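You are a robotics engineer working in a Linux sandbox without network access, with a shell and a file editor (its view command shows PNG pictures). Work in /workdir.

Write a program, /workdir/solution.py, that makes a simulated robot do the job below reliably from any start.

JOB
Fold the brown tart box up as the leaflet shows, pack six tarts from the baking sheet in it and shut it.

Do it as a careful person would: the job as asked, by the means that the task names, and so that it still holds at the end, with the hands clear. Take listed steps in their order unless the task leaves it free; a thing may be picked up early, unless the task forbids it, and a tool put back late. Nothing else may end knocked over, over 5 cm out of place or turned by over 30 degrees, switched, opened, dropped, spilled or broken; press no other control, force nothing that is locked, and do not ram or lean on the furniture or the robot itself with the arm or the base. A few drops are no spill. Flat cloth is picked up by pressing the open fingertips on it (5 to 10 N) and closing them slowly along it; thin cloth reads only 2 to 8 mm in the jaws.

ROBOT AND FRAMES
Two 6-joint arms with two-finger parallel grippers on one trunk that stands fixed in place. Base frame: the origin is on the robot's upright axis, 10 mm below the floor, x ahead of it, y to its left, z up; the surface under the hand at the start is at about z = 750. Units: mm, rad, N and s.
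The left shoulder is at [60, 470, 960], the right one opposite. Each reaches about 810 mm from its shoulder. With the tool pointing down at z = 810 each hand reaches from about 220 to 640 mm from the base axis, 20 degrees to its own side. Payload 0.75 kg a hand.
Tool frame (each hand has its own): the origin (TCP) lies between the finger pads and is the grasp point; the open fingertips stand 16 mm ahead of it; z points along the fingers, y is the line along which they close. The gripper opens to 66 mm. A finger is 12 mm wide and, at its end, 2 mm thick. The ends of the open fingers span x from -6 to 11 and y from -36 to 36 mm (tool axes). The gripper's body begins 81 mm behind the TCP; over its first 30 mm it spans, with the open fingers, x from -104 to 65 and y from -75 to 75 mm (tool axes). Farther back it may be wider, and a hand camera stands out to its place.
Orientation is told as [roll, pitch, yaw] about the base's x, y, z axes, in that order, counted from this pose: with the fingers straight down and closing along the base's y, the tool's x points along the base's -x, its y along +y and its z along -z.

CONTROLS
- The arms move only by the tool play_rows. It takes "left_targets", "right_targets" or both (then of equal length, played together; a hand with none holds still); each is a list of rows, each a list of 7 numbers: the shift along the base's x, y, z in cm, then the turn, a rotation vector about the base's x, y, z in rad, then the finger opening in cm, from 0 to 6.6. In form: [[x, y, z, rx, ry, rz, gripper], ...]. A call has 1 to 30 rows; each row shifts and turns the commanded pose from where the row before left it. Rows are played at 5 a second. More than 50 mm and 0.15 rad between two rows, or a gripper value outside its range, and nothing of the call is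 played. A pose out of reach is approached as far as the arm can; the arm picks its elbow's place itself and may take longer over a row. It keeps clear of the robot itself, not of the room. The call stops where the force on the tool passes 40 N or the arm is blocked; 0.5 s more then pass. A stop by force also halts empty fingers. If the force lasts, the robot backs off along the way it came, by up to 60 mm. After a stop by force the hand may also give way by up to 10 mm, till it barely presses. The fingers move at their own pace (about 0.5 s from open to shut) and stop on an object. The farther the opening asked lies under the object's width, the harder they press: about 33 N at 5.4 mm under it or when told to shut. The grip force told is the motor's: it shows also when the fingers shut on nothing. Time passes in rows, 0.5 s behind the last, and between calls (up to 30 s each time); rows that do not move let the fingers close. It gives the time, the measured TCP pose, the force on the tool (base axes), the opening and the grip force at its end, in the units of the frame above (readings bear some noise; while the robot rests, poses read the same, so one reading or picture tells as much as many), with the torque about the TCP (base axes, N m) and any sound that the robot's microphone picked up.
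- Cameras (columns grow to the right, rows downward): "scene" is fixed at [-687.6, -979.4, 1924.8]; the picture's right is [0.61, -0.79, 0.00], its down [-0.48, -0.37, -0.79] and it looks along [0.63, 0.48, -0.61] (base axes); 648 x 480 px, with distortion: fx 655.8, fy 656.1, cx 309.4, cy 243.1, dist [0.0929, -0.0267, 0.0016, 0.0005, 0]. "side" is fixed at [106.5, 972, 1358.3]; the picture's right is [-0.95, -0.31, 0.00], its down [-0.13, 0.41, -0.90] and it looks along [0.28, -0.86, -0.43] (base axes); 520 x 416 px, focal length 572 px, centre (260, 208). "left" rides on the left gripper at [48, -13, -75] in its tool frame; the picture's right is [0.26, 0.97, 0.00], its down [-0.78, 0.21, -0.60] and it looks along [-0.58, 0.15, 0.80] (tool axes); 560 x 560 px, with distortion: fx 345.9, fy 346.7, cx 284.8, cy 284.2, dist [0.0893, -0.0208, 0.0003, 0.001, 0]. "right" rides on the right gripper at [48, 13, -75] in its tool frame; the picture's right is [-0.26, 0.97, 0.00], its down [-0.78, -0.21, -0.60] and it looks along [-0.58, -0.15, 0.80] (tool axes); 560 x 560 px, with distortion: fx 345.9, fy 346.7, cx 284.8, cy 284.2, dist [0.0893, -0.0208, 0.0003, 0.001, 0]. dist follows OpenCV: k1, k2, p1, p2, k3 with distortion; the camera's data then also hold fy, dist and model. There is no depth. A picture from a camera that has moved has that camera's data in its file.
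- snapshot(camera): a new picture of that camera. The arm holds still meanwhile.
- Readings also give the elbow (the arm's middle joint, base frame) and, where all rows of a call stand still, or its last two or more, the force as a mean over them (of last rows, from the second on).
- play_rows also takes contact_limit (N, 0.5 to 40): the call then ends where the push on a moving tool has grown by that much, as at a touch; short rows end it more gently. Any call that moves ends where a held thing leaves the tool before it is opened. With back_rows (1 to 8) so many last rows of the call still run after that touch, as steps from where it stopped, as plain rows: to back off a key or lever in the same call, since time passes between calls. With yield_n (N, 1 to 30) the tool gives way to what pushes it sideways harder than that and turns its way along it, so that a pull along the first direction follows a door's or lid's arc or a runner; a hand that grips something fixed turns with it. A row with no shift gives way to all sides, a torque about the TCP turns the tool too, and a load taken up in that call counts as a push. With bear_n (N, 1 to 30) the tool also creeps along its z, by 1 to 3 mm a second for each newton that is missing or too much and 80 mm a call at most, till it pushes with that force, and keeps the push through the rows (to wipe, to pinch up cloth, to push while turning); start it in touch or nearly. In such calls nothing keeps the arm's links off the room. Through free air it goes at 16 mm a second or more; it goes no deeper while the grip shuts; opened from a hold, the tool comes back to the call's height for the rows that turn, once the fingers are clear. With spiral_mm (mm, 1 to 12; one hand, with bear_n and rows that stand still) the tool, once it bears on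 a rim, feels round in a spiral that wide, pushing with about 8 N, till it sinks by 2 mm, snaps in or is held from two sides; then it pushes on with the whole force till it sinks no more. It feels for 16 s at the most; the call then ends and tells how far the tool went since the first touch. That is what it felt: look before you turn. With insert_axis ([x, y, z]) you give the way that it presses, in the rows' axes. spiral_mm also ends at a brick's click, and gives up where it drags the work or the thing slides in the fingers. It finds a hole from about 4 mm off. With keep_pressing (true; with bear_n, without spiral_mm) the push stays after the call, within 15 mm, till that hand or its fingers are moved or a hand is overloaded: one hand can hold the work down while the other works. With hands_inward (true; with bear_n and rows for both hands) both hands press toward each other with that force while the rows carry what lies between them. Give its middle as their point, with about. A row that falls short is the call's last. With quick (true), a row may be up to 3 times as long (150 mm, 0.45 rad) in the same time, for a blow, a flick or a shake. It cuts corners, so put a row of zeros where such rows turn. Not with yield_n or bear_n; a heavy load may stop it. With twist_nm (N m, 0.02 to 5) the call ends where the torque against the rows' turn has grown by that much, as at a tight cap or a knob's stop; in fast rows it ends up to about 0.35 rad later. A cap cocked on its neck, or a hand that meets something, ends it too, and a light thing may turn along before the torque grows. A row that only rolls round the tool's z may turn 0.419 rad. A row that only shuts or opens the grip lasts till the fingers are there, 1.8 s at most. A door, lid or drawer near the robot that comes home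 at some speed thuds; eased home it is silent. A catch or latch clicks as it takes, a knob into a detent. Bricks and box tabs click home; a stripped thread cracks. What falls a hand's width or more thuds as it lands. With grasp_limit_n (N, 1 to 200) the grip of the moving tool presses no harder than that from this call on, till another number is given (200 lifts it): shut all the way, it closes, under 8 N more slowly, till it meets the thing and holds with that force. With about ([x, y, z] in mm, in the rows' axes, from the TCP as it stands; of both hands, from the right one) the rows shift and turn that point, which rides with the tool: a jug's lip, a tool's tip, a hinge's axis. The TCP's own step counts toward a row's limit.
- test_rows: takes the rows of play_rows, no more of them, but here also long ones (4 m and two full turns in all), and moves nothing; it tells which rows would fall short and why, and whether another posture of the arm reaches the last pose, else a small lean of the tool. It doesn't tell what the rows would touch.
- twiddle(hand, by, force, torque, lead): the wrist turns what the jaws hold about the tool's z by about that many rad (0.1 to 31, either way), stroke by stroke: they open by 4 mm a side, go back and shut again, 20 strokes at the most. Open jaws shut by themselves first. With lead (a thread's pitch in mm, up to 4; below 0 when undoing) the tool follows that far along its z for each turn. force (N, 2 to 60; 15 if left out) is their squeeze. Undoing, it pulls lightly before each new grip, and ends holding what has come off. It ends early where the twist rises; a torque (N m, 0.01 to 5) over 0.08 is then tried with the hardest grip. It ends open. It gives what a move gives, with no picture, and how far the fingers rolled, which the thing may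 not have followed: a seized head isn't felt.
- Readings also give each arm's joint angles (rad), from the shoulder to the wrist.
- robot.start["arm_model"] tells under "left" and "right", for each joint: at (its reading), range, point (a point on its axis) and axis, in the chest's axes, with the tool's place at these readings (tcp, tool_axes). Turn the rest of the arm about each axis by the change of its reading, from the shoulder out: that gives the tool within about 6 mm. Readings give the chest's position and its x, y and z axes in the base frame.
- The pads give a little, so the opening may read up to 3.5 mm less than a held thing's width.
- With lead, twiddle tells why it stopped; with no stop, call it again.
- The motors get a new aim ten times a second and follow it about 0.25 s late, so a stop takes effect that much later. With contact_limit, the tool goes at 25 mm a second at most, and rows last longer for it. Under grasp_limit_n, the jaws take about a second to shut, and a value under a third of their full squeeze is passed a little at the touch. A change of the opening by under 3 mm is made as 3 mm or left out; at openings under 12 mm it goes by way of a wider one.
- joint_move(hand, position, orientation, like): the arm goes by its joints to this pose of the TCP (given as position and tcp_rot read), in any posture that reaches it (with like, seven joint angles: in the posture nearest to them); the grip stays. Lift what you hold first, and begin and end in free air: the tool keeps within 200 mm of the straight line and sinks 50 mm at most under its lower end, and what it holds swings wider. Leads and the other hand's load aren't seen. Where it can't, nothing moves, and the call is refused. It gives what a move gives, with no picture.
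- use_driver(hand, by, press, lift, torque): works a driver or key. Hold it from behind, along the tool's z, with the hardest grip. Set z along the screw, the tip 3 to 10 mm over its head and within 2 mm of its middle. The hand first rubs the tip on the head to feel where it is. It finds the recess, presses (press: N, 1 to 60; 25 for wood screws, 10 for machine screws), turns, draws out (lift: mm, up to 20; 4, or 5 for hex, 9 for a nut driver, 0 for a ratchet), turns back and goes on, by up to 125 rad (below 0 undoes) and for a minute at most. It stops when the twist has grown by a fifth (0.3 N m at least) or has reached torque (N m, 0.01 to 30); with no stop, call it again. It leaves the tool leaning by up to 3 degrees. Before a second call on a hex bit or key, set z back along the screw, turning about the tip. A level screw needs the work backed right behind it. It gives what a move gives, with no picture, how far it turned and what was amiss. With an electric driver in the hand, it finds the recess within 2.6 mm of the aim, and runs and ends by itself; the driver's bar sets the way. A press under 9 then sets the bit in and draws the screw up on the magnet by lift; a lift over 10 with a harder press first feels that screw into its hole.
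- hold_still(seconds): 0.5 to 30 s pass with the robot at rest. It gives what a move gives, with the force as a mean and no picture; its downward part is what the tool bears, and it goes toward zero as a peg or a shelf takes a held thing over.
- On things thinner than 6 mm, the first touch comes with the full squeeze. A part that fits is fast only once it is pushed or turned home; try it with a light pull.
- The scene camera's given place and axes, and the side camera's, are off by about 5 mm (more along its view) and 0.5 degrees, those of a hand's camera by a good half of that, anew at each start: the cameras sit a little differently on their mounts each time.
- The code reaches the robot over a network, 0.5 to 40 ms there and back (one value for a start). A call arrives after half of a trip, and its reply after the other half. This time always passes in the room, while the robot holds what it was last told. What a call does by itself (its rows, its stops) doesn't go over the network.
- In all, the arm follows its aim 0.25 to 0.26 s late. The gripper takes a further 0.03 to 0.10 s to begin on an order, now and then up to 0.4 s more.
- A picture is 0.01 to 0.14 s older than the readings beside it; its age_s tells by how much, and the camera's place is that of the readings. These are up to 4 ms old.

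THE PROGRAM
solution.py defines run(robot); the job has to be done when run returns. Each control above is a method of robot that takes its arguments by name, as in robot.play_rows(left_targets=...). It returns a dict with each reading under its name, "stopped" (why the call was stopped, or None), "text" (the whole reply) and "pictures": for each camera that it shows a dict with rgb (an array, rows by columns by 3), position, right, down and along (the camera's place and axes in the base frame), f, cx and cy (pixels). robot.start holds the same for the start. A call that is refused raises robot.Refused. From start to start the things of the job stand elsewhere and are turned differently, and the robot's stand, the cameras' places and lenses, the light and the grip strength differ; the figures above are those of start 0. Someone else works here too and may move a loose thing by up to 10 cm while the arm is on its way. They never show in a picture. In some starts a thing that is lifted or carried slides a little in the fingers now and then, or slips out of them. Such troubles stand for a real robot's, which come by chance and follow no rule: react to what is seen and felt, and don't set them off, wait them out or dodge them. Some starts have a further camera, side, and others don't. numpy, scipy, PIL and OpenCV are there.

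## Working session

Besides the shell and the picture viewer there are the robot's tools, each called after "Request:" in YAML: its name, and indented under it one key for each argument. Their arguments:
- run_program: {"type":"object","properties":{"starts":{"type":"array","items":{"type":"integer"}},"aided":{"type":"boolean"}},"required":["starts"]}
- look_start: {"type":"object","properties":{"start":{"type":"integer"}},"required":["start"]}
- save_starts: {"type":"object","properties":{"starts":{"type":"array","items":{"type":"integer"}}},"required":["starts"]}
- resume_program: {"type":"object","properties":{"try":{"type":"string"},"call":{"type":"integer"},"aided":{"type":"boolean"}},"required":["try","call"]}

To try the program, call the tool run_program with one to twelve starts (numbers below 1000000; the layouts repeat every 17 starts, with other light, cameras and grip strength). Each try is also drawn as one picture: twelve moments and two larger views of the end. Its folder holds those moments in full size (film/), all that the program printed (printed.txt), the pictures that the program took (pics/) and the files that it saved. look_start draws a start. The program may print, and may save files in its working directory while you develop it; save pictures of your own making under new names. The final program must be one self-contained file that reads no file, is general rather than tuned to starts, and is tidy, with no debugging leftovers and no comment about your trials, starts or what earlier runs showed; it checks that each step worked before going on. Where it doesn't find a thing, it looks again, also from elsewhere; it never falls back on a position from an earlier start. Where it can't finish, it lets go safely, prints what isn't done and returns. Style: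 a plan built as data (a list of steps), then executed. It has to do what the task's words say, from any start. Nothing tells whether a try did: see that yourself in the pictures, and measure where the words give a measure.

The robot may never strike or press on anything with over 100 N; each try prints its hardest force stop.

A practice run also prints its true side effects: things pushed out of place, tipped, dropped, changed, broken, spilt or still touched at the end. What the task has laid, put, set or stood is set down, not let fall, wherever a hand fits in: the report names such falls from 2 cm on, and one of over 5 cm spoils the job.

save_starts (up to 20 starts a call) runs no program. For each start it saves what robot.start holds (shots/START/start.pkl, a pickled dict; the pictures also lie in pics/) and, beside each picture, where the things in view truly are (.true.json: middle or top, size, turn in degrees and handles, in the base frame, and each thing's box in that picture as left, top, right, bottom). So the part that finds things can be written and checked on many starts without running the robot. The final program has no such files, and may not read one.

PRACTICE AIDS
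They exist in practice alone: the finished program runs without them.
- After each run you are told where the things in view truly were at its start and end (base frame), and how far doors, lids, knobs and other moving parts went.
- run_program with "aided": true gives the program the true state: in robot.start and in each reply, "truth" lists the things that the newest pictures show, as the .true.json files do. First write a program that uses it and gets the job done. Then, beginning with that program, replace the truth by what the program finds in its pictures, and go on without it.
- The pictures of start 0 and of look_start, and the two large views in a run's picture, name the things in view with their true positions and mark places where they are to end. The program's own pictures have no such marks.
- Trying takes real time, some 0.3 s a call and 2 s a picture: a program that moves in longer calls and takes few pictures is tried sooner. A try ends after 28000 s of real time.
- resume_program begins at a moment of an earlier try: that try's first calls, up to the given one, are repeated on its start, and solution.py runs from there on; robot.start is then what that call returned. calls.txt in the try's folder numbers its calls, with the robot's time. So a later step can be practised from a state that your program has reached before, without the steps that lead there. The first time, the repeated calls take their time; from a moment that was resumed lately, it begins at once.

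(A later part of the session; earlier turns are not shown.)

Request:
run_program:
  starts: [700009,1,3,4,7,9,12,13,14,15]
  aided: true

```text
start 700009: the program ran to its end; ended at 1387 s after 810 calls; force stops 0; side effects: butter tart broken; butter tart broken; picture: runs/098_start700009/film.png
truly, at the start (base frame, mm): brown tart box middle [293.0, -237.0, 751.0], turned 176.0 degrees; tart middle [535.0, 5.0, 764.0], turned -140.0 degrees; brown tart box inside top [293.0, -238.0, 753.0], turned 176.0 degrees; tart middle [558.0, 76.0, 764.0], turned 146.0 degrees; tart middle [460.0, 29.0, 764.0], turned -103.0 degrees; tart middle [506.0, 173.0, 764.0], turned 109.0 degrees; tart middle [483.0, 101.0, 764.0], turned -177.0 degrees; tart middle [581.0, 148.0, 764.0], turned 72.0 degrees; brown tart box front wall middle [301.0, -130.0, 751.0], turned to -0.0 degrees (shut 90.0, open 0.0); brown tart box wall top middle [303.0, -101.0, 751.0], turned to -0.0 degrees (shut 90.0, open 0.0); brown tart box inner wall middle [305.0, -72.0, 751.0], turned to -0.0 degrees (shut 90.0, open 0.0); brown tart box right side middle [161.0, -227.0, 751.0], turned to -0.0 degrees (shut 90.0, open 0.0); brown tart box left front ear middle [433.0, -139.0, 751.0], turned to -0.0 degrees (shut 90.0, open 0.0); brown tart box left side middle [425.0, -246.0, 751.0], turned to 0.0 degrees (shut 90.0, open 0.0); brown tart box back wall middle [285.0, -344.0, 751.0], turned to -0.0 degrees (shut 90.0, open 0.0); brown tart box right back ear middle [154.0, -333.0, 751.0], turned to 0.0 degrees (shut 90.0, open 0.0)
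truly, at the end (base frame, mm): brown tart box middle [293.0, -237.0, 751.0], turned 176.0 degrees; tart middle [535.0, 5.0, 764.0], turned -140.0 degrees; brown tart box inside top [293.0, -238.0, 753.0], turned 176.0 degrees; tart middle [574.0, 55.0, 764.0], turned 142.0 degrees; tart middle [465.0, 20.0, 764.0], turned -100.0 degrees; tart middle [496.0, 183.0, 764.0], turned 105.0 degrees; tart middle [484.0, 95.0, 764.0], turned -178.0 degrees; tart middle [603.0, 129.0, 764.0], turned 93.0 degrees; baking sheet middle [520.0, 89.0, 755.0], turned 162.0 degrees; brown tart box lid middle [278.0, -445.0, 751.0], turned to 0.0 degrees (shut 90.0, open 0.0); brown tart box back wall middle [285.0, -344.0, 751.0], turned to -0.0 degrees (shut 90.0, open 0.0); brown tart box left lid wing middle [399.0, -457.0, 751.0], turned to 0.0 degrees (shut 90.0, open 0.0); brown tart box left back ear middle [417.0, -353.0, 751.0], turned to 0.0 degrees (shut 90.0, open 0.0); brown tart box lid flap middle [271.0, -543.0, 751.0], turned to 0.0 degrees (shut 90.0, open 0.0); brown tart box left side middle [425.0, -246.0, 751.0], turned to 0.0 degrees (shut 90.0, open 0.0); brown tart box front wall middle [301.0, -130.0, 751.0], turned to -0.0 degrees (shut 90.0, open 0.0)
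truly, parts that move: brown tart box front wall turns from 90 (shut) to 0 (open) degrees: -0 at the start, -0 to -0 on the way, -0 at the end; brown tart box wall top turns from 90 (shut) to 0 (open) degrees: -0 at the start, -0 to -0 on the way, -0 at the end; brown tart box inner wall turns from 90 (shut) to 0 (open) degrees: -0 at the start, -0 to -0 on the way, -0 at the end; brown tart box right side turns from 90 (shut) to 0 (open) degrees: -0 at the start, -0 to -0 on the way, -0 at the end; brown tart box left front ear turns from 90 (shut) to 0 (open) degrees: -0 at the start, -0 to -0 on the way, -0 at the end; brown tart box left side turns from 90 (shut) to 0 (open) degrees: 0 at the start, 0 to 0 on the way, 0 at the end; brown tart box back wall turns from 90 (shut) to 0 (open) degrees: -0 at the start, -0 to -0 on the way, -0 at the end; brown tart box right back ear turns from 90 (shut) to 0 (open) degrees: 0 at the start, 0 to 0 on the way, 0 at the end
limit None grips 168

start 1: the program ran to its end; ended at 1456 s after 926 calls; force stops 0; side effects: none; picture: runs/098_start1/film.png
truly, at the start (base frame, mm): brown tart box middle [304.0, -207.0, 732.0], turned 179.0 degrees; tart middle [448.0, 218.0, 745.0], turned 49.0 degrees; brown tart box inside top [304.0, -208.0, 734.0], turned 179.0 degrees; tart middle [373.0, 202.0, 745.0], turned 123.0 degrees; tart middle [314.0, 110.0, 745.0], turned 160.0 degrees; tart middle [464.0, 141.0, 745.0], turned 12.0 degrees; tart middle [298.0, 186.0, 745.0], turned -163.0 degrees; tart middle [389.0, 126.0, 745.0], turned 86.0 degrees; brown tart box wall top middle [307.0, -70.0, 732.0], turned to -0.0 degrees (shut 90.0, open 0.0); brown tart box inner wall middle [308.0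, -42.0, 732.0], turned to -0.0 degrees (shut 90.0, open 0.0); brown tart box front wall middle [306.0, -99.0, 732.0], turned to -0.0 degrees (shut 90.0, open 0.0); baking sheet middle [381.0, 164.0, 736.0], turned 102.0 degrees; brown tart box right front ear middle [174.0, -96.0, 732.0], turned to -0.0 degrees (shut 90.0, open 0.0); brown tart box left front ear middle [438.0, -102.0, 732.0], turned to -0.0 degrees (shut 90.0, open 0.0); brown tart box right side middle [172.0, -204.0, 732.0], turned to 0.0 degrees (shut 90.0, open 0.0); brown tart box left side middle [436.0, -209.0, 732.0], turned to 0.0 degrees (shut 90.0, open 0.0)
truly, at the end (base frame, mm): brown tart box middle [304.0, -207.0, 732.0], turned 179.0 degrees; tart middle [445.0, 217.0, 745.0], turned 52.0 degrees; brown tart box inside top [304.0, -208.0, 734.0], turned 179.0 degrees; tart middle [374.0, 197.0, 745.0], turned 130.0 degrees; tart middle [326.0, 87.0, 745.0], turned 156.0 degrees; tart middle [456.0, 148.0, 745.0], turned 2.0 degrees; tart middle [292.0, 189.0, 745.0], turned -153.0 degrees; tart middle [388.0, 122.0, 745.0], turned 83.0 degrees; baking sheet middle [377.0, 163.0, 736.0], turned 101.0 degrees; brown tart box inner wall middle [308.0, -42.0, 732.0], turned to -0.0 degrees (shut 90.0, open 0.0); brown tart box left front ear middle [438.0, -102.0, 732.0], turned to -0.0 degrees (shut 90.0, open 0.0); brown tart box wall top middle [307.0, -70.0, 732.0], turned to -0.0 degrees (shut 90.0, open 0.0); brown tart box lid middle [300.0, -416.0, 732.0], turned to 0.0 degrees (shut 90.0, open 0.0); brown tart box front wall middle [306.0, -99.0, 732.0], turned to -0.0 degrees (shut 90.0, open 0.0); brown tart box back wall middle [302.0, -314.0, 732.0], turned to -0.0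 degrees (shut 90.0, open 0.0); brown tart box lid flap middle [298.0, -513.0, 732.0], turned to 0.0 degrees (shut 90.0, open 0.0)
truly, parts that move: brown tart box wall top turns from 90 (shut) to 0 (open) degrees: -0 at the start, -0 to -0 on the way, -0 at the end; brown tart box inner wall turns from 90 (shut) to 0 (open) degrees: -0 at the start, -0 to -0 on the way, -0 at the end; brown tart box front wall turns from 90 (shut) to 0 (open) degrees: -0 at the start, -0 to -0 on the way, -0 at the end; brown tart box right front ear turns from 90 (shut) to 0 (open) degrees: -0 at the start, -0 to -0 on the way, -0 at the end; brown tart box left front ear turns from 90 (shut) to 0 (open) degrees: -0 at the start, -0 to -0 on the way, -0 at the end; brown tart box right side turns from 90 (shut) to 0 (open) degrees: 0 at the start, 0 to 0 on the way, 0 at the end; brown tart box left side turns from 90 (shut) to 0 (open) degrees: 0 at the start, 0 to 0 on the way, 0 at the end; brown tart box right back ear turns from 90 (shut) to 0 (open) degrees: 0 at the start, 0 to 0 on the way, 0 at the end
limit None grips 195

start 3: the program ran to its end; ended at 1360 s after 872 calls; force stops 0; side effects: none; picture: runs/098_start3/film.png
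truly, at the start (base frame, mm): brown tart box middle [368.0, -193.0, 733.0], turned 163.0 degrees; tart middle [423.0, 132.0, 746.0], turned -90.0 degrees; brown tart box inside top [367.0, -194.0, 734.0], turned 163.0 degrees; tart middle [500.0, 281.0, 746.0], turned 95.0 degrees; tart middle [424.0, 207.0, 746.0], turned -16.0 degrees; tart middle [500.0, 132.0, 746.0], turned -53.0 degrees; tart middle [500.0, 206.0, 746.0], turned 21.0 degrees; tart middle [424.0, 282.0, 746.0], turned 58.0 degrees; baking sheet middle [462.0, 207.0, 736.0], turned 0.0 degrees; brown tart box front wall middle [399.0, -90.0, 733.0], turned to -0.0 degrees (shut 90.0, open 0.0); brown tart box wall top middle [407.0, -62.0, 733.0], turned to -0.0 degrees (shut 90.0, open 0.0); brown tart box right front ear middle [272.0, -52.0, 733.0], turned to -0.0 degrees (shut 90.0, open 0.0); brown tart box right side middle [241.0, -155.0, 733.0], turned to 0.0 degrees (shut 90.0, open 0.0); brown tart box inner wall middle [415.0, -35.0, 733.0], turned to -0.0 degrees (shut 90.0, open 0.0); brown tart box back wall middle [337.0, -296.0, 733.0], turned to -0.0 degrees (shut 90.0, open 0.0); brown tart box left front ear middle [525.0, -128.0, 733.0], turned to -0.0 degrees (shut 90.0, open 0.0)
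truly, at the end (base frame, mm): brown tart box middle [368.0, -193.0, 733.0], turned 163.0 degrees; tart middle [425.0, 132.0, 746.0], turned -91.0 degrees; brown tart box inside top [367.0, -194.0, 734.0], turned 163.0 degrees; tart middle [502.0, 284.0, 746.0], turned 105.0 degrees; tart middle [423.0, 204.0, 746.0], turned -24.0 degrees; tart middle [499.0, 129.0, 746.0], turned -49.0 degrees; tart middle [499.0, 207.0, 746.0], turned 28.0 degrees; tart middle [427.0, 281.0, 746.0], turned 53.0 degrees; baking sheet middle [462.0, 206.0, 736.0], turned 0.0 degrees; brown tart box inner wall middle [415.0, -35.0, 733.0], turned to -0.0 degrees (shut 90.0, open 0.0); brown tart box lid middle [307.0, -393.0, 733.0], turned to 0.0 degrees (shut 90.0, open 0.0); brown tart box wall top middle [407.0, -62.0, 733.0], turned to -0.0 degrees (shut 90.0, open 0.0); brown tart box lid flap middle [279.0, -487.0, 733.0], turned to 0.0 degrees (shut 90.0, open 0.0); brown tart box back wall middle [337.0, -296.0, 733.0], turned to -0.0 degrees (shut 90.0, open 0.0); brown tart box right lid wing middle [190.0, -361.0, 733.0], turned to 0.0 degrees (shut 90.0, open 0.0); brown tart box left lid wing middle [423.0, -431.0, 733.0], turned to 0.0 degrees (shut 90.0, open 0.0)
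truly, parts that move: brown tart box front wall turns from 90 (shut) to 0 (open) degrees: -0 at the start, -0 to -0 on the way, -0 at the end; brown tart box wall top turns from 90 (shut) to 0 (open) degrees: -0 at the start, -0 to -0 on the way, -0 at the end; brown tart box right front ear turns from 90 (shut) to 0 (open) degrees: -0 at the start, -0 to -0 on the way, -0 at the end; brown tart box right side turns from 90 (shut) to 0 (open) degrees: 0 at the start, 0 to 0 on the way, 0 at the end; brown tart box inner wall turns from 90 (shut) to 0 (open) degrees: -0 at the start, -0 to -0 on the way, -0 at the end; brown tart box back wall turns from 90 (shut) to 0 (open) degrees: -0 at the start, -0 to -0 on the way, -0 at the end; brown tart box left front ear turns from 90 (shut) to 0 (open) degrees: -0 at the start, -0 to -0 on the way, -0 at the end; brown tart box right back ear turns from 90 (shut) to 0 (open) degrees: 0 at the start, 0 to 0 on the way, 0 at the end
limit None grips 182

start 4: the program ran to its end; ended at 1276 s after 833 calls; force stops 0; side effects: none; picture: runs/098_start4/film.png
truly, at the start (base frame, mm): brown tart box middle [330.0, -244.0, 735.0], turned 155.0 degrees; tart middle [431.0, 163.0, 749.0], turned 138.0 degrees; brown tart box inside top [330.0, -245.0, 737.0], turned 155.0 degrees; tart middle [353.0, 201.0, 749.0], turned 175.0 degrees; tart middle [398.0, 93.0, 749.0], turned -148.0 degrees; tart middle [319.0, 131.0, 749.0], turned -111.0 degrees; tart middle [465.0, 233.0, 749.0], turned 64.0 degrees; tart middle [386.0, 271.0, 749.0], turned 101.0 degrees; brown tart box wall top middle [387.0, -120.0, 735.0], turned to -0.0 degrees (shut 90.0, open 0.0); brown tart box inner wall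 middle [399.0, -94.0, 735.0], turned to -0.0 degrees (shut 90.0, open 0.0); brown tart box front wall middle [375.0, -146.0, 735.0], turned to -0.0 degrees (shut 90.0, open 0.0); brown tart box left front ear middle [495.0, -201.0, 735.0], turned to -0.0 degrees (shut 90.0, open 0.0); brown tart box right front ear middle [255.0, -91.0, 735.0], turned to -0.0 degrees (shut 90.0, open 0.0); brown tart box left side middle [451.0, -299.0, 735.0], turned to 0.0 degrees (shut 90.0, open 0.0); brown tart box right side middle [210.0, -189.0, 735.0], turned to 0.0 degrees (shut 90.0, open 0.0); tart box leaflet middle [622.0, -281.0, 866.0], turned -91.0 degrees
truly, at the end (base frame, mm): brown tart box middle [330.0, -244.0, 735.0], turned 155.0 degrees; tart middle [437.0, 163.0, 749.0], turned 130.0 degrees; brown tart box inside top [330.0, -245.0, 737.0], turned 155.0 degrees; tart middle [357.0, 199.0, 749.0], turned -178.0 degrees; tart middle [398.0, 93.0, 749.0], turned -148.0 degrees; tart middle [319.0, 130.0, 749.0], turned -101.0 degrees; tart middle [466.0, 228.0, 749.0], turned 54.0 degrees; tart middle [384.0, 269.0, 749.0], turned 105.0 degrees; baking sheet middle [392.0, 182.0, 739.0], turned 154.0 degrees; brown tart box back wall middle [286.0, -341.0, 735.0], turned to -0.0 degrees (shut 90.0, open 0.0); brown tart box lid middle [243.0, -434.0, 735.0], turned to 0.0 degrees (shut 90.0, open 0.0); brown tart box left lid wing middle [353.0, -488.0, 735.0], turned to 0.0 degrees (shut 90.0, open 0.0); brown tart box left back ear middle [406.0, -396.0, 735.0], turned to 0.0 degrees (shut 90.0, open 0.0); brown tart box lid flap middle [203.0, -523.0, 735.0], turned to 0.0 degrees (shut 90.0, open 0.0); brown tart box left side middle [451.0, -299.0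, 735.0], turned to 0.0 degrees (shut 90.0, open 0.0); brown tart box inner wall middle [399.0, -94.0, 735.0], turned to -0.0 degrees (shut 90.0, open 0.0)
truly, parts that move: brown tart box wall top turns from 90 (shut) to 0 (open) degrees: -0 at the start, -0 to -0 on the way, -0 at the end; brown tart box inner wall turns from 90 (shut) to 0 (open) degrees: -0 at the start, -0 to -0 on the way, -0 at the end; brown tart box front wall turns from 90 (shut) to 0 (open) degrees: -0 at the start, -0 to -0 on the way, -0 at the end; brown tart box left front ear turns from 90 (shut) to 0 (open) degrees: -0 at the start, -0 to -0 on the way, -0 at the end; brown tart box right front ear turns from 90 (shut) to 0 (open) degrees: -0 at the start, -0 to -0 on the way, -0 at the end; brown tart box left side turns from 90 (shut) to 0 (open) degrees: 0 at the start, 0 to 0 on the way, 0 at the end; brown tart box right side turns from 90 (shut) to 0 (open) degrees: 0 at the start, 0 to 0 on the way, 0 at the end; brown tart box back wall turns from 90 (shut) to 0 (open) degrees: -0 at the start, -0 to -0 on the way, -0 at the end
limit None grips 175

start 7: the program ran to its end; ended at 1328 s after 835 calls; force stops 0; side effects: none; picture: runs/098_start7/film.png
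truly, at the start (base frame, mm): brown tart box middle [359.0, -227.0, 742.0], turned -173.0 degrees; tart middle [471.0, 154.0, 755.0], turned -17.0 degrees; brown tart box inside top [359.0, -229.0, 743.0], turned -173.0 degrees; tart middle [420.0, 87.0, 755.0], turned -91.0 degrees; tart middle [453.0, 274.0, 755.0], turned 20.0 degrees; tart middle [401.0, 207.0, 755.0], turned -54.0 degrees; tart middle [350.0, 140.0, 755.0], turned -128.0 degrees; tart middle [523.0, 220.0, 755.0], turned 57.0 degrees; baking sheet middle [436.0, 180.0, 745.0], turned -38.0 degrees; brown tart box wall top middle [343.0, -92.0, 742.0], turned to -0.0 degrees (shut 90.0, open 0.0); brown tart box inner wall middle [340.0, -64.0, 742.0], turned to -0.0 degrees (shut 90.0, open 0.0); brown tart box front wall middle [347.0, -121.0, 742.0], turned to -0.0 degrees (shut 90.0, open 0.0); brown tart box left front ear middle [478.0, -105.0, 742.0], turned to -0.0 degrees (shut 90.0, open 0.0); brown tart box right front ear middle [216.0, -136.0, 742.0], turned to -0.0 degrees (shut 90.0, open 0.0); brown tart box left side middle [491.0, -212.0, 742.0], turned to 0.0 degrees (shut 90.0, open 0.0); brown tart box right side middle [228.0, -243.0, 742.0], turned to 0.0 degrees (shut 90.0, open 0.0)
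truly, at the end (base frame, mm): brown tart box middle [359.0, -227.0, 742.0], turned -173.0 degrees; tart middle [470.0, 159.0, 755.0], turned -24.0 degrees; brown tart box inside top [359.0, -229.0, 743.0], turned -173.0 degrees; tart middle [420.0, 87.0, 755.0], turned -91.0 degrees; tart middle [447.0, 275.0, 755.0], turned 28.0 degrees; tart middle [406.0, 200.0, 755.0], turned -51.0 degrees; tart middle [349.0, 146.0, 755.0], turned -126.0 degrees; tart middle [524.0, 215.0, 755.0], turned 55.0 degrees; baking sheet middle [436.0, 180.0, 745.0], turned -38.0 degrees; brown tart box right lid wing middle [263.0, -453.0, 742.0], turned to 0.0 degrees (shut 90.0, open 0.0); brown tart box right back ear middle [241.0, -349.0, 742.0], turned to 0.0 degrees (shut 90.0, open 0.0); brown tart box lid middle [384.0, -435.0, 742.0], turned to 0.0 degrees (shut 90.0, open 0.0); brown tart box back wall middle [372.0, -334.0, 742.0], turned to -0.0 degrees (shut 90.0, open 0.0); brown tart box lid flap middle [395.0, -532.0, 742.0], turned to 0.0 degrees (shut 90.0, open 0.0); brown tart box right side middle [228.0, -243.0, 742.0], turned to 0.0 degrees (shut 90.0, open 0.0); brown tart box left front ear middle [478.0, -105.0, 742.0], turned to -0.0 degrees (shut 90.0, open 0.0)
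truly, parts that move: brown tart box wall top turns from 90 (shut) to 0 (open) degrees: -0 at the start, -0 to -0 on the way, -0 at the end; brown tart box inner wall turns from 90 (shut) to 0 (open) degrees: -0 at the start, -0 to -0 on the way, -0 at the end; brown tart box front wall turns from 90 (shut) to 0 (open) degrees: -0 at the start, -0 to -0 on the way, -0 at the end; brown tart box left front ear turns from 90 (shut) to 0 (open) degrees: -0 at the start, -0 to -0 on the way, -0 at the end; brown tart box right front ear turns from 90 (shut) to 0 (open) degrees: -0 at the start, -0 to -0 on the way, -0 at the end; brown tart box left side turns from 90 (shut) to 0 (open) degrees: 0 at the start, 0 to 0 on the way, 0 at the end; brown tart box right side turns from 90 (shut) to 0 (open) degrees: 0 at the start, 0 to 0 on the way, 0 at the end; brown tart box back wall turns from 90 (shut) to 0 (open) degrees: -0 at the start, -0 to -0 on the way, -0 at the end
limit None grips 175

start 9: the program ran to its end; ended at 1260 s after 835 calls; force stops 0; side effects: none; picture: runs/098_start9/film.png
truly, at the start (base frame, mm): brown tart box middle [338.0, -264.0, 744.0], turned -152.0 degrees; tart middle [428.0, 162.0, 757.0], turned -171.0 degrees; brown tart box inside top [339.0, -266.0, 746.0], turned -152.0 degrees; tart middle [325.0, 196.0, 757.0], turned 152.0 degrees; tart middle [397.0, 229.0, 757.0], turned 115.0 degrees; tart middle [356.0, 129.0, 757.0], turned -134.0 degrees; tart middle [459.0, 95.0, 757.0], turned -97.0 degrees; tart middle [386.0, 62.0, 757.0], turned -60.0 degrees; baking sheet middle [392.0, 145.0, 748.0], turned -155.0 degrees; brown tart box wall top middle [275.0, -144.0, 744.0], turned to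 -0.0 degrees (shut 90.0, open 0.0); brown tart box front wall middle [289.0, -169.0, 744.0], turned to -0.0 degrees (shut 90.0, open 0.0); brown tart box inner wall middle [262.0, -118.0, 744.0], turned to -0.0 degrees (shut 90.0, open 0.0); brown tart box left front ear middle [405.0, -108.0, 744.0], turned to -0.0 degrees (shut 90.0, open 0.0); brown tart box left side middle [455.0, -203.0, 744.0], turned to 0.0 degrees (shut 90.0, open 0.0); brown tart box right front ear middle [172.0, -230.0, 744.0], turned to -0.0 degrees (shut 90.0, open 0.0); brown tart box right side middle [221.0, -326.0, 744.0], turned to 0.0 degrees (shut 90.0, open 0.0)
truly, at the end (base frame, mm): brown tart box middle [338.0, -264.0, 744.0], turned -152.0 degrees; tart middle [426.0, 162.0, 757.0], turned -178.0 degrees; brown tart box inside top [339.0, -266.0, 746.0], turned -152.0 degrees; tart middle [327.0, 197.0, 757.0], turned 156.0 degrees; tart middle [394.0, 233.0, 757.0], turned 104.0 degrees; tart middle [351.0, 129.0, 757.0], turned -127.0 degrees; tart middle [455.0, 91.0, 757.0], turned -102.0 degrees; tart middle [386.0, 61.0, 757.0], turned -60.0 degrees; baking sheet middle [392.0, 145.0, 748.0], turned -155.0 degrees; brown tart box left front ear middle [405.0, -108.0, 744.0], turned to -0.0 degrees (shut 90.0, open 0.0); brown tart box right back ear middle [271.0, -420.0, 744.0], turned to 0.0 degrees (shut 90.0, open 0.0); brown tart box back wall middle [388.0, -359.0, 744.0], turned to -0.0 degrees (shut 90.0, open 0.0); brown tart box right side middle [221.0, -326.0, 744.0], turned to 0.0 degrees (shut 90.0, open 0.0); brown tart box right lid wing middle [329.0, -509.0, 744.0], turned to 0.0 degrees (shut 90.0, open 0.0); brown tart box inner wall middle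 [262.0, -118.0, 744.0], turned to -0.0 degrees (shut 90.0, open 0.0); brown tart box left side middle [455.0, -203.0, 744.0], turned to 0.0 degrees (shut 90.0, open 0.0)
truly, parts that move: brown tart box wall top turns from 90 (shut) to 0 (open) degrees: -0 at the start, -0 to -0 on the way, -0 at the end; brown tart box front wall turns from 90 (shut) to 0 (open) degrees: -0 at the start, -0 to -0 on the way, -0 at the end; brown tart box inner wall turns from 90 (shut) to 0 (open) degrees: -0 at the start, -0 to -0 on the way, -0 at the end; brown tart box left front ear turns from 90 (shut) to 0 (open) degrees: -0 at the start, -0 to -0 on the way, -0 at the end; brown tart box left side turns from 90 (shut) to 0 (open) degrees: 0 at the start, 0 to 0 on the way, 0 at the end; brown tart box right front ear turns from 90 (shut) to 0 (open) degrees: -0 at the start, -0 to -0 on the way, -0 at the end; brown tart box right side turns from 90 (shut) to 0 (open) degrees: 0 at the start, 0 to 0 on the way, 0 at the end; brown tart box back wall turns from 90 (shut) to 0 (open) degrees: -0 at the start, -0 to -0 on the way, -0 at the end
limit None grips 175

start 12: the program ran to its end; ended at 207 s after 114 calls; force stops 0; side effects: none; picture: runs/098_start12/film.png
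truly, at the start (base frame, mm): brown tart box middle [403.0, -92.0, 746.0], turned 166.0 degrees; tart middle [402.0, 291.0, 759.0], turned -9.0 degrees; brown tart box inside top [402.0, -94.0, 748.0], turned 166.0 degrees; tart middle [411.0, 215.0, 759.0], turned -83.0 degrees; tart middle [486.0, 301.0, 759.0], turned 28.0 degrees; tart middle [477.0, 377.0, 759.0], turned 102.0 degrees; tart middle [495.0, 224.0, 759.0], turned -46.0 degrees; tart middle [393.0, 367.0, 759.0], turned 65.0 degrees; brown tart box right front ear middle [301.0, 44.0, 746.0], turned to -0.0 degrees (shut 90.0, open 0.0); brown tart box front wall middle [429.0, 12.0, 746.0], turned to -0.0 degrees (shut 90.0, open 0.0); brown tart box right side middle [275.0, -60.0, 746.0], turned to 0.0 degrees (shut 90.0, open 0.0); brown tart box wall top middle [436.0, 40.0, 746.0], turned to -0.0 degrees (shut 90.0, open 0.0); brown tart box inner wall middle [442.0, 68.0, 746.0], turned to -0.0 degrees (shut 90.0, open 0.0); brown tart box right back ear middle [249.0, -164.0, 746.0], turned to 0.0 degrees (shut 90.0, open 0.0); brown tart box back wall middle [377.0, -196.0, 746.0], turned to -0.0 degrees (shut 90.0, open 0.0); baking sheet middle [444.0, 296.0, 750.0], turned 7.0 degrees
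truly, at the end (base frame, mm): brown tart box middle [403.0, -92.0, 746.0], turned 166.0 degrees; tart middle [402.0, 292.0, 759.0], turned -9.0 degrees; brown tart box inside top [402.0, -94.0, 748.0], turned 166.0 degrees; tart middle [411.0, 215.0, 759.0], turned -83.0 degrees; tart middle [486.0, 301.0, 759.0], turned 28.0 degrees; tart middle [477.0, 377.0, 759.0], turned 102.0 degrees; tart middle [495.0, 224.0, 759.0], turned -46.0 degrees; tart middle [393.0, 367.0, 759.0], turned 65.0 degrees; baking sheet middle [444.0, 296.0, 750.0], turned 7.0 degrees; brown tart box inner wall middle [442.0, 68.0, 746.0], turned to -0.0 degrees (shut 90.0, open 0.0); brown tart box wall top middle [436.0, 40.0, 746.0], turned to -0.0 degrees (shut 90.0, open 0.0); brown tart box lid flap middle [329.0, -390.0, 746.0], turned to 0.0 degrees (shut 90.0, open 0.0); brown tart box right front ear middle [301.0, 44.0, 746.0], turned to -0.0 degrees (shut 90.0, open 0.0); brown tart box front wall middle [429.0, 12.0, 746.0], turned to -0.0 degrees (shut 90.0, open 0.0); brown tart box lid middle [353.0, -295.0, 746.0], turned to -0.0 degrees (shut 90.0, open 0.0); brown tart box right lid wing middle [234.0, -269.0, 746.0], turned to 0.0 degrees (shut 90.0, open 0.0)
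truly, parts that move: brown tart box right front ear turns from 90 (shut) to 0 (open) degrees: -0 at the start, -0 to -0 on the way, -0 at the end; brown tart box front wall turns from 90 (shut) to 0 (open) degrees: -0 at the start, -0 to -0 on the way, -0 at the end; brown tart box right side turns from 90 (shut) to 0 (open) degrees: 0 at the start, 0 to 0 on the way, 0 at the end; brown tart box wall top turns from 90 (shut) to 0 (open) degrees: -0 at the start, -0 to -0 on the way, -0 at the end; brown tart box inner wall turns from 90 (shut) to 0 (open) degrees: -0 at the start, -0 to -0 on the way, -0 at the end; brown tart box right back ear turns from 90 (shut) to 0 (open) degrees: 0 at the start, 0 to 0 on the way, 0 at the end; brown tart box back wall turns from 90 (shut) to 0 (open) degrees: -0 at the start, -0 to -0 on the way, -0 at the end; brown tart box left front ear turns from 90 (shut) to 0 (open) degrees: -0 at the start, -0 to -0 on the way, -0 at the end
limit 8 grips 1

start 13: the program ran to its end; ended at 203 s after 116 calls; force stops 0; side effects: butter tart broken; picture: runs/098_start13/film.png
truly, at the start (base frame, mm): brown tart box middle [447.0, -167.0, 733.0], turned 175.0 degrees; tart middle [484.0, 215.0, 745.0], turned 15.0 degrees; brown tart box inside top [447.0, -169.0, 734.0], turned 175.0 degrees; tart middle [492.0, 292.0, 745.0], turned 89.0 degrees; tart middle [477.0, 138.0, 745.0], turned -59.0 degrees; tart middle [406.0, 300.0, 745.0], turned 52.0 degrees; tart middle [391.0, 146.0, 745.0], turned -96.0 degrees; tart middle [398.0, 223.0, 745.0], turned -22.0 degrees; baking sheet middle [441.0, 219.0, 736.0], turned -6.0 degrees; brown tart box right front ear middle [326.0, -48.0, 733.0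], turned to -0.0 degrees (shut 90.0, open 0.0); brown tart box right side middle [316.0, -155.0, 733.0], turned to 0.0 degrees (shut 90.0, open 0.0); brown tart box right back ear middle [306.0, -261.0, 733.0], turned to 0.0 degrees (shut 90.0, open 0.0); brown tart box front wall middle [457.0, -61.0, 733.0], turned to -0.0 degrees (shut 90.0, open 0.0); brown tart box wall top middle [460.0, -32.0, 733.0], turned to -0.0 degrees (shut 90.0, open 0.0); brown tart box inner wall middle [463.0, -4.0, 733.0], turned to -0.0 degrees (shut 90.0, open 0.0); brown tart box back wall middle [437.0, -274.0, 733.0], turned to -0.0 degrees (shut 90.0, open 0.0)
truly, at the end (base frame, mm): brown tart box middle [447.0, -167.0, 733.0], turned 175.0 degrees; tart middle [484.0, 215.0, 745.0], turned 15.0 degrees; brown tart box inside top [447.0, -169.0, 734.0], turned 175.0 degrees; tart middle [492.0, 292.0, 745.0], turned 89.0 degrees; tart middle [477.0, 138.0, 745.0], turned -59.0 degrees; tart middle [406.0, 300.0, 745.0], turned 52.0 degrees; tart middle [391.0, 146.0, 745.0], turned -96.0 degrees; tart middle [399.0, 223.0, 745.0], turned -22.0 degrees; baking sheet middle [441.0, 219.0, 736.0], turned -6.0 degrees; brown tart box inner wall middle [463.0, -4.0, 733.0], turned to -0.0 degrees (shut 90.0, open 0.0); brown tart box wall top middle [460.0, -32.0, 733.0], turned to -0.0 degrees (shut 90.0, open 0.0); brown tart box right lid wing middle [306.0, -368.0, 733.0], turned to 0.0 degrees (shut 90.0, open 0.0); brown tart box right front ear middle [326.0, -48.0, 733.0], turned to -0.0 degrees (shut 90.0, open 0.0); brown tart box front wall middle [457.0, -61.0, 733.0], turned to -0.0 degrees (shut 90.0, open 0.0); brown tart box lid middle [428.0, -376.0, 733.0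], turned to 0.0 degrees (shut 90.0, open 0.0); brown tart box lid flap middle [419.0, -473.0, 733.0], turned to 0.0 degrees (shut 90.0, open 0.0)
truly, parts that move: brown tart box right front ear turns from 90 (shut) to 0 (open) degrees: -0 at the start, -0 to -0 on the way, -0 at the end; brown tart box right side turns from 90 (shut) to 0 (open) degrees: 0 at the start, 0 to 0 on the way, 0 at the end; brown tart box right back ear turns from 90 (shut) to 0 (open) degrees: 0 at the start, 0 to 0 on the way, 0 at the end; brown tart box front wall turns from 90 (shut) to 0 (open) degrees: -0 at the start, -0 to -0 on the way, -0 at the end; brown tart box wall top turns from 90 (shut) to 0 (open) degrees: -0 at the start, -0 to -0 on the way, -0 at the end; brown tart box inner wall turns from 90 (shut) to 0 (open) degrees: -0 at the start, -0 to -0 on the way, -0 at the end; brown tart box back wall turns from 90 (shut) to 0 (open) degrees: -0 at the start, -0 to -0 on the way, -0 at the end; brown tart box right lid wing turns from 90 (shut) to 0 (open) degrees: 0 at the start, 0 to 0 on the way, 0 at the end
limit 11 grips 1

start 14: the program ran to its end; ended at 195 s after 121 calls; force stops 0; side effects: none; picture: runs/098_start14/film.png
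truly, at the start (base frame, mm): brown tart box middle [276.0, -85.0, 744.0], turned 166.0 degrees; tart middle [488.0, 234.0, 758.0], turned -17.0 degrees; brown tart box inside top [276.0, -87.0, 746.0], turned 166.0 degrees; tart middle [372.0, 255.0, 758.0], turned 20.0 degrees; tart middle [423.0, 186.0, 758.0], turned -54.0 degrees; tart middle [322.0, 324.0, 758.0], turned 94.0 degrees; tart middle [438.0, 303.0, 758.0], turned 57.0 degrees; tart middle [387.0, 372.0, 758.0], turned 131.0 degrees; baking sheet middle [405.0, 279.0, 748.0], turned 36.0 degrees; brown tart box front wall middle [302.0, 19.0, 744.0], turned to -0.0 degrees (shut 90.0, open 0.0); brown tart box wall top middle [309.0, 47.0, 744.0], turned to -0.0 degrees (shut 90.0, open 0.0); brown tart box inner wall middle [316.0, 74.0, 744.0], turned to -0.0 degrees (shut 90.0, open 0.0); brown tart box left front ear middle [431.0, -13.0, 744.0], turned to -0.0 degrees (shut 90.0, open 0.0); brown tart box left side middle [405.0, -117.0, 744.0], turned to 0.0 degrees (shut 90.0, open 0.0); brown tart box back wall middle [250.0, -189.0, 744.0], turned to -0.0 degrees (shut 90.0, open 0.0); brown tart box left back ear middle [379.0, -221.0, 744.0], turned to 0.0 degrees (shut 90.0, open 0.0)
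truly, at the end (base frame, mm): brown tart box middle [276.0, -85.0, 744.0], turned 166.0 degrees; tart middle [488.0, 234.0, 758.0], turned -17.0 degrees; brown tart box inside top [276.0, -87.0, 746.0], turned 166.0 degrees; tart middle [372.0, 255.0, 758.0], turned 20.0 degrees; tart middle [423.0, 186.0, 758.0], turned -54.0 degrees; tart middle [322.0, 324.0, 758.0], turned 94.0 degrees; tart middle [438.0, 303.0, 758.0], turned 57.0 degrees; tart middle [387.0, 373.0, 758.0], turned 130.0 degrees; baking sheet middle [405.0, 279.0, 748.0], turned 36.0 degrees; brown tart box left lid wing middle [343.0, -321.0, 744.0], turned to 0.0 degrees (shut 90.0, open 0.0); brown tart box lid flap middle [202.0, -383.0, 744.0], turned to 0.0 degrees (shut 90.0, open 0.0); brown tart box lid middle [226.0, -288.0, 744.0], turned to -0.0 degrees (shut 90.0, open 0.0); brown tart box inner wall middle [316.0, 74.0, 744.0], turned to -0.0 degrees (shut 90.0, open 0.0); brown tart box left back ear middle [379.0, -221.0, 744.0], turned to 0.0 degrees (shut 90.0, open 0.0); brown tart box wall top middle [309.0, 47.0, 744.0], turned to -0.0 degrees (shut 90.0, open 0.0); brown tart box back wall middle [250.0, -189.0, 744.0], turned to -0.0 degrees (shut 90.0, open 0.0)
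truly, parts that move: brown tart box front wall turns from 90 (shut) to 0 (open) degrees: -0 at the start, -0 to -0 on the way, -0 at the end; brown tart box wall top turns from 90 (shut) to 0 (open) degrees: -0 at the start, -0 to -0 on the way, -0 at the end; brown tart box inner wall turns from 90 (shut) to 0 (open) degrees: -0 at the start, -0 to -0 on the way, -0 at the end; brown tart box left front ear turns from 90 (shut) to 0 (open) degrees: -0 at the start, -0 to -0 on the way, -0 at the end; brown tart box left side turns from 90 (shut) to 0 (open) degrees: 0 at the start, 0 to 0 on the way, 0 at the end; brown tart box back wall turns from 90 (shut) to 0 (open) degrees: -0 at the start, -0 to -0 on the way, -0 at the end; brown tart box left back ear turns from 90 (shut) to 0 (open) degrees: 0 at the start, 0 to 0 on the way, 0 at the end; brown tart box lid turns from 90 (shut) to 0 (open) degrees: -0 at the start, -0 to -0 on the way, -0 at the end
limit 15 grips 1

start 15: the program ran to its end; ended at 219 s after 123 calls; force stops 0; side effects: butter tart broken; picture: runs/098_start15/film.png
truly, at the start (base frame, mm): brown tart box middle [346.0, -71.0, 735.0], turned 162.0 degrees; tart middle [367.0, 355.0, 749.0], turned 88.0 degrees; brown tart box inside top [346.0, -73.0, 737.0], turned 162.0 degrees; tart middle [274.0, 240.0, 749.0], turned -124.0 degrees; tart middle [426.0, 307.0, 749.0], turned 51.0 degrees; tart middle [333.0, 192.0, 749.0], turned -161.0 degrees; tart middle [320.0, 298.0, 749.0], turned 162.0 degrees; tart middle [380.0, 250.0, 749.0], turned 125.0 degrees; brown tart box right front ear middle [254.0, 72.0, 735.0], turned to -0.0 degrees (shut 90.0, open 0.0); brown tart box front wall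 middle [379.0, 31.0, 735.0], turned to -0.0 degrees (shut 90.0, open 0.0); brown tart box right side middle [220.0, -30.0, 735.0], turned to 0.0 degrees (shut 90.0, open 0.0); brown tart box wall top middle [388.0, 59.0, 735.0], turned to -0.0 degrees (shut 90.0, open 0.0); brown tart box inner wall middle [397.0, 86.0, 735.0], turned to -0.0 degrees (shut 90.0, open 0.0); baking sheet middle [350.0, 274.0, 739.0], turned 141.0 degrees; brown tart box right back ear middle [188.0, -132.0, 735.0], turned to 0.0 degrees (shut 90.0, open 0.0); brown tart box back wall middle [313.0, -173.0, 735.0], turned to -0.0 degrees (shut 90.0, open 0.0)
truly, at the end (base frame, mm): brown tart box middle [346.0, -71.0, 735.0], turned 162.0 degrees; tart middle [367.0, 355.0, 749.0], turned 88.0 degrees; brown tart box inside top [346.0, -73.0, 737.0], turned 162.0 degrees; tart middle [274.0, 240.0, 749.0], turned -124.0 degrees; tart middle [426.0, 307.0, 749.0], turned 51.0 degrees; tart middle [333.0, 192.0, 749.0], turned -161.0 degrees; tart middle [320.0, 297.0, 749.0], turned 162.0 degrees; tart middle [380.0, 250.0, 749.0], turned 125.0 degrees; baking sheet middle [350.0, 274.0, 739.0], turned 141.0 degrees; brown tart box inner wall middle [397.0, 86.0, 735.0], turned to -0.0 degrees (shut 90.0, open 0.0); brown tart box right front ear middle [254.0, 72.0, 735.0], turned to -0.0 degrees (shut 90.0, open 0.0); brown tart box wall top middle [388.0, 59.0, 735.0], turned to -0.0 degrees (shut 90.0, open 0.0); brown tart box front wall middle [379.0, 31.0, 735.0], turned to -0.0 degrees (shut 90.0, open 0.0); brown tart box lid flap middle [252.0, -363.0, 735.0], turned to 0.0 degrees (shut 90.0, open 0.0); brown tart box lid middle [282.0, -270.0, 735.0], turned to 0.0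 degrees (shut 90.0, open 0.0); brown tart box left lid wing middle [397.0, -311.0, 735.0], turned to 0.0 degrees (shut 90.0, open 0.0)
truly, parts that move: brown tart box right front ear turns from 90 (shut) to 0 (open) degrees: -0 at the start, -0 to -0 on the way, -0 at the end; brown tart box front wall turns from 90 (shut) to 0 (open) degrees: -0 at the start, -0 to -0 on the way, -0 at the end; brown tart box right side turns from 90 (shut) to 0 (open) degrees: 0 at the start, 0 to 0 on the way, 0 at the end; brown tart box wall top turns from 90 (shut) to 0 (open) degrees: -0 at the start, -0 to -0 on the way, -0 at the end; brown tart box inner wall turns from 90 (shut) to 0 (open) degrees: -0 at the start, -0 to -0 on the way, -0 at the end; brown tart box right back ear turns from 90 (shut) to 0 (open) degrees: 0 at the start, 0 to 0 on the way, 0 at the end; brown tart box back wall turns from 90 (shut) to 0 (open) degrees: -0 at the start, -0 to -0 on the way, -0 at the end; brown tart box lid turns from 90 (shut) to 0 (open) degrees: 0 at the start, 0 to 0 on the way, 0 at the end
limit 20 grips 1
```

```bash
cd /workdir; cp solution.py dev/solution_g3_build.py; cp dev/final_096.py solution.py; wc -l solution.py; ls dev | head -100; cat dev/g3.py; cat dev/grips.py
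```

```text
1859 solution.py
S.py
U.py
V.npy
att.py
ba.py
cal.py
cam.py
corr.py
det.sh
drags.py
dry.py
e1.py
e10.py
e11.py
e12.py
e13.py
e14.py
e15.py
e16.py
e17.py
e18.py
e19.py
e2.py
e20.py
e21.py
e3.py
e4.py
e5.py
e6.py
e7.py
e8.py
e9.py
ears.py
ed.py
ends.py
final.sh
final_090.py
final_096.py
fit0.py
fits12.pkl
fits13.pkl
fits5.pkl
fits7.pkl
fl.py
fs.py
fz.py
g1.py
g2.py
g3.py
getpic.py
grips.py
half.json
head.txt
hinges.py
kfit.py
kfit2.py
kin.py
lagfit.py
last.sh
lastpics.py
lib.py
lib0.py
lib1.py
lib2.py
lint.py
looks.py
looks2.py
lp.py
mk.sh
mk2.sh
mkcal.py
mont.py
mosaic.npy
mosaic.py
p_arm.py
p_box.py
p_dev.py
p_fold.py
packpics.py
pick.py
plot.py
r1.py
r2.py
r3.py
r4.py
r5.py
r6.py
r7.py
r8.py
s.sh
sfit.py
sfit2.py
solution_g3_build.py
src_089
src_090
src_096
st.py
stalls.py
sum.py
t1.py
WORKER=Packer
def run(robot):
    L=Logger(robot); m=Packer(L); m.survey(); m.park(m.right); a=m.left; rng=np.random.default_rng(0)
    limits={(403,-92):8,(447,-167):11,(276,-85):15,(346,-71):20}
    limit=next((v for k,v in limits.items() if np.linalg.norm(np.array(L.truth['floor']['centre'][:2])-k)<5),None)
    tarts=m.loose_tarts(np.empty((0,3)))[:6]; n=0
    for k,tart in enumerate(tarts):
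        try:
            yaw,_,tilt=m.grips(tart,tart,np.delete(tarts,k,0)); m.reach_round(tart,yaw,tilt,True); home=a.goal
            for _ in range(1 if limit else 35):
                m.carry(a.goal,40); m.take(L.hold_still(seconds=1)); n+=1
                if limit:
                    for f in range(4,limit+1):
                        m.glide(a,a.goal,a.goal,speed=40,grasp_limit_n=f); dbg('limit',f,a.gap,a.grip)
                free=replace(a.goal,gap=min(a.gap+14,62)); m.glide(a,free,free,speed=40)
                m.glide(a,replace(home,gap=66),home.moved(home.R@(rng.uniform(-1,1,3)*(1,2.5,2)),gap=66),speed=4)
            m.glide(a,home.up(64),speed=6)
        except (Stopped,Unreachable) as e: dbg('!!',repr(e)); m.back_off()
        if limit and n: break
    print('limit',limit,'grips',n)
from S import *
for d in sys.argv[1:]:
    L=readlog(d)
    g=[i for i,(n,kw,o) in enumerate(L) if kw.get('grasp_limit_n',200)<5 and 'left_targets' in kw]
    firsts=[i for i in g if i-1 not in g and i-2 not in g]; lasts=[i for i in g if i+1 not in g and i+2 not in g]
    print(d)
    for a,b in zip(firsts,lasts):
        print('  ',a,' '.join('%.1f/%.0f'%(L[i][2]['left_finger_gap'],L[i][2]['left_gripper_force']) for i in range(a,b+3) if L[i][0]!='snapshot'))
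```

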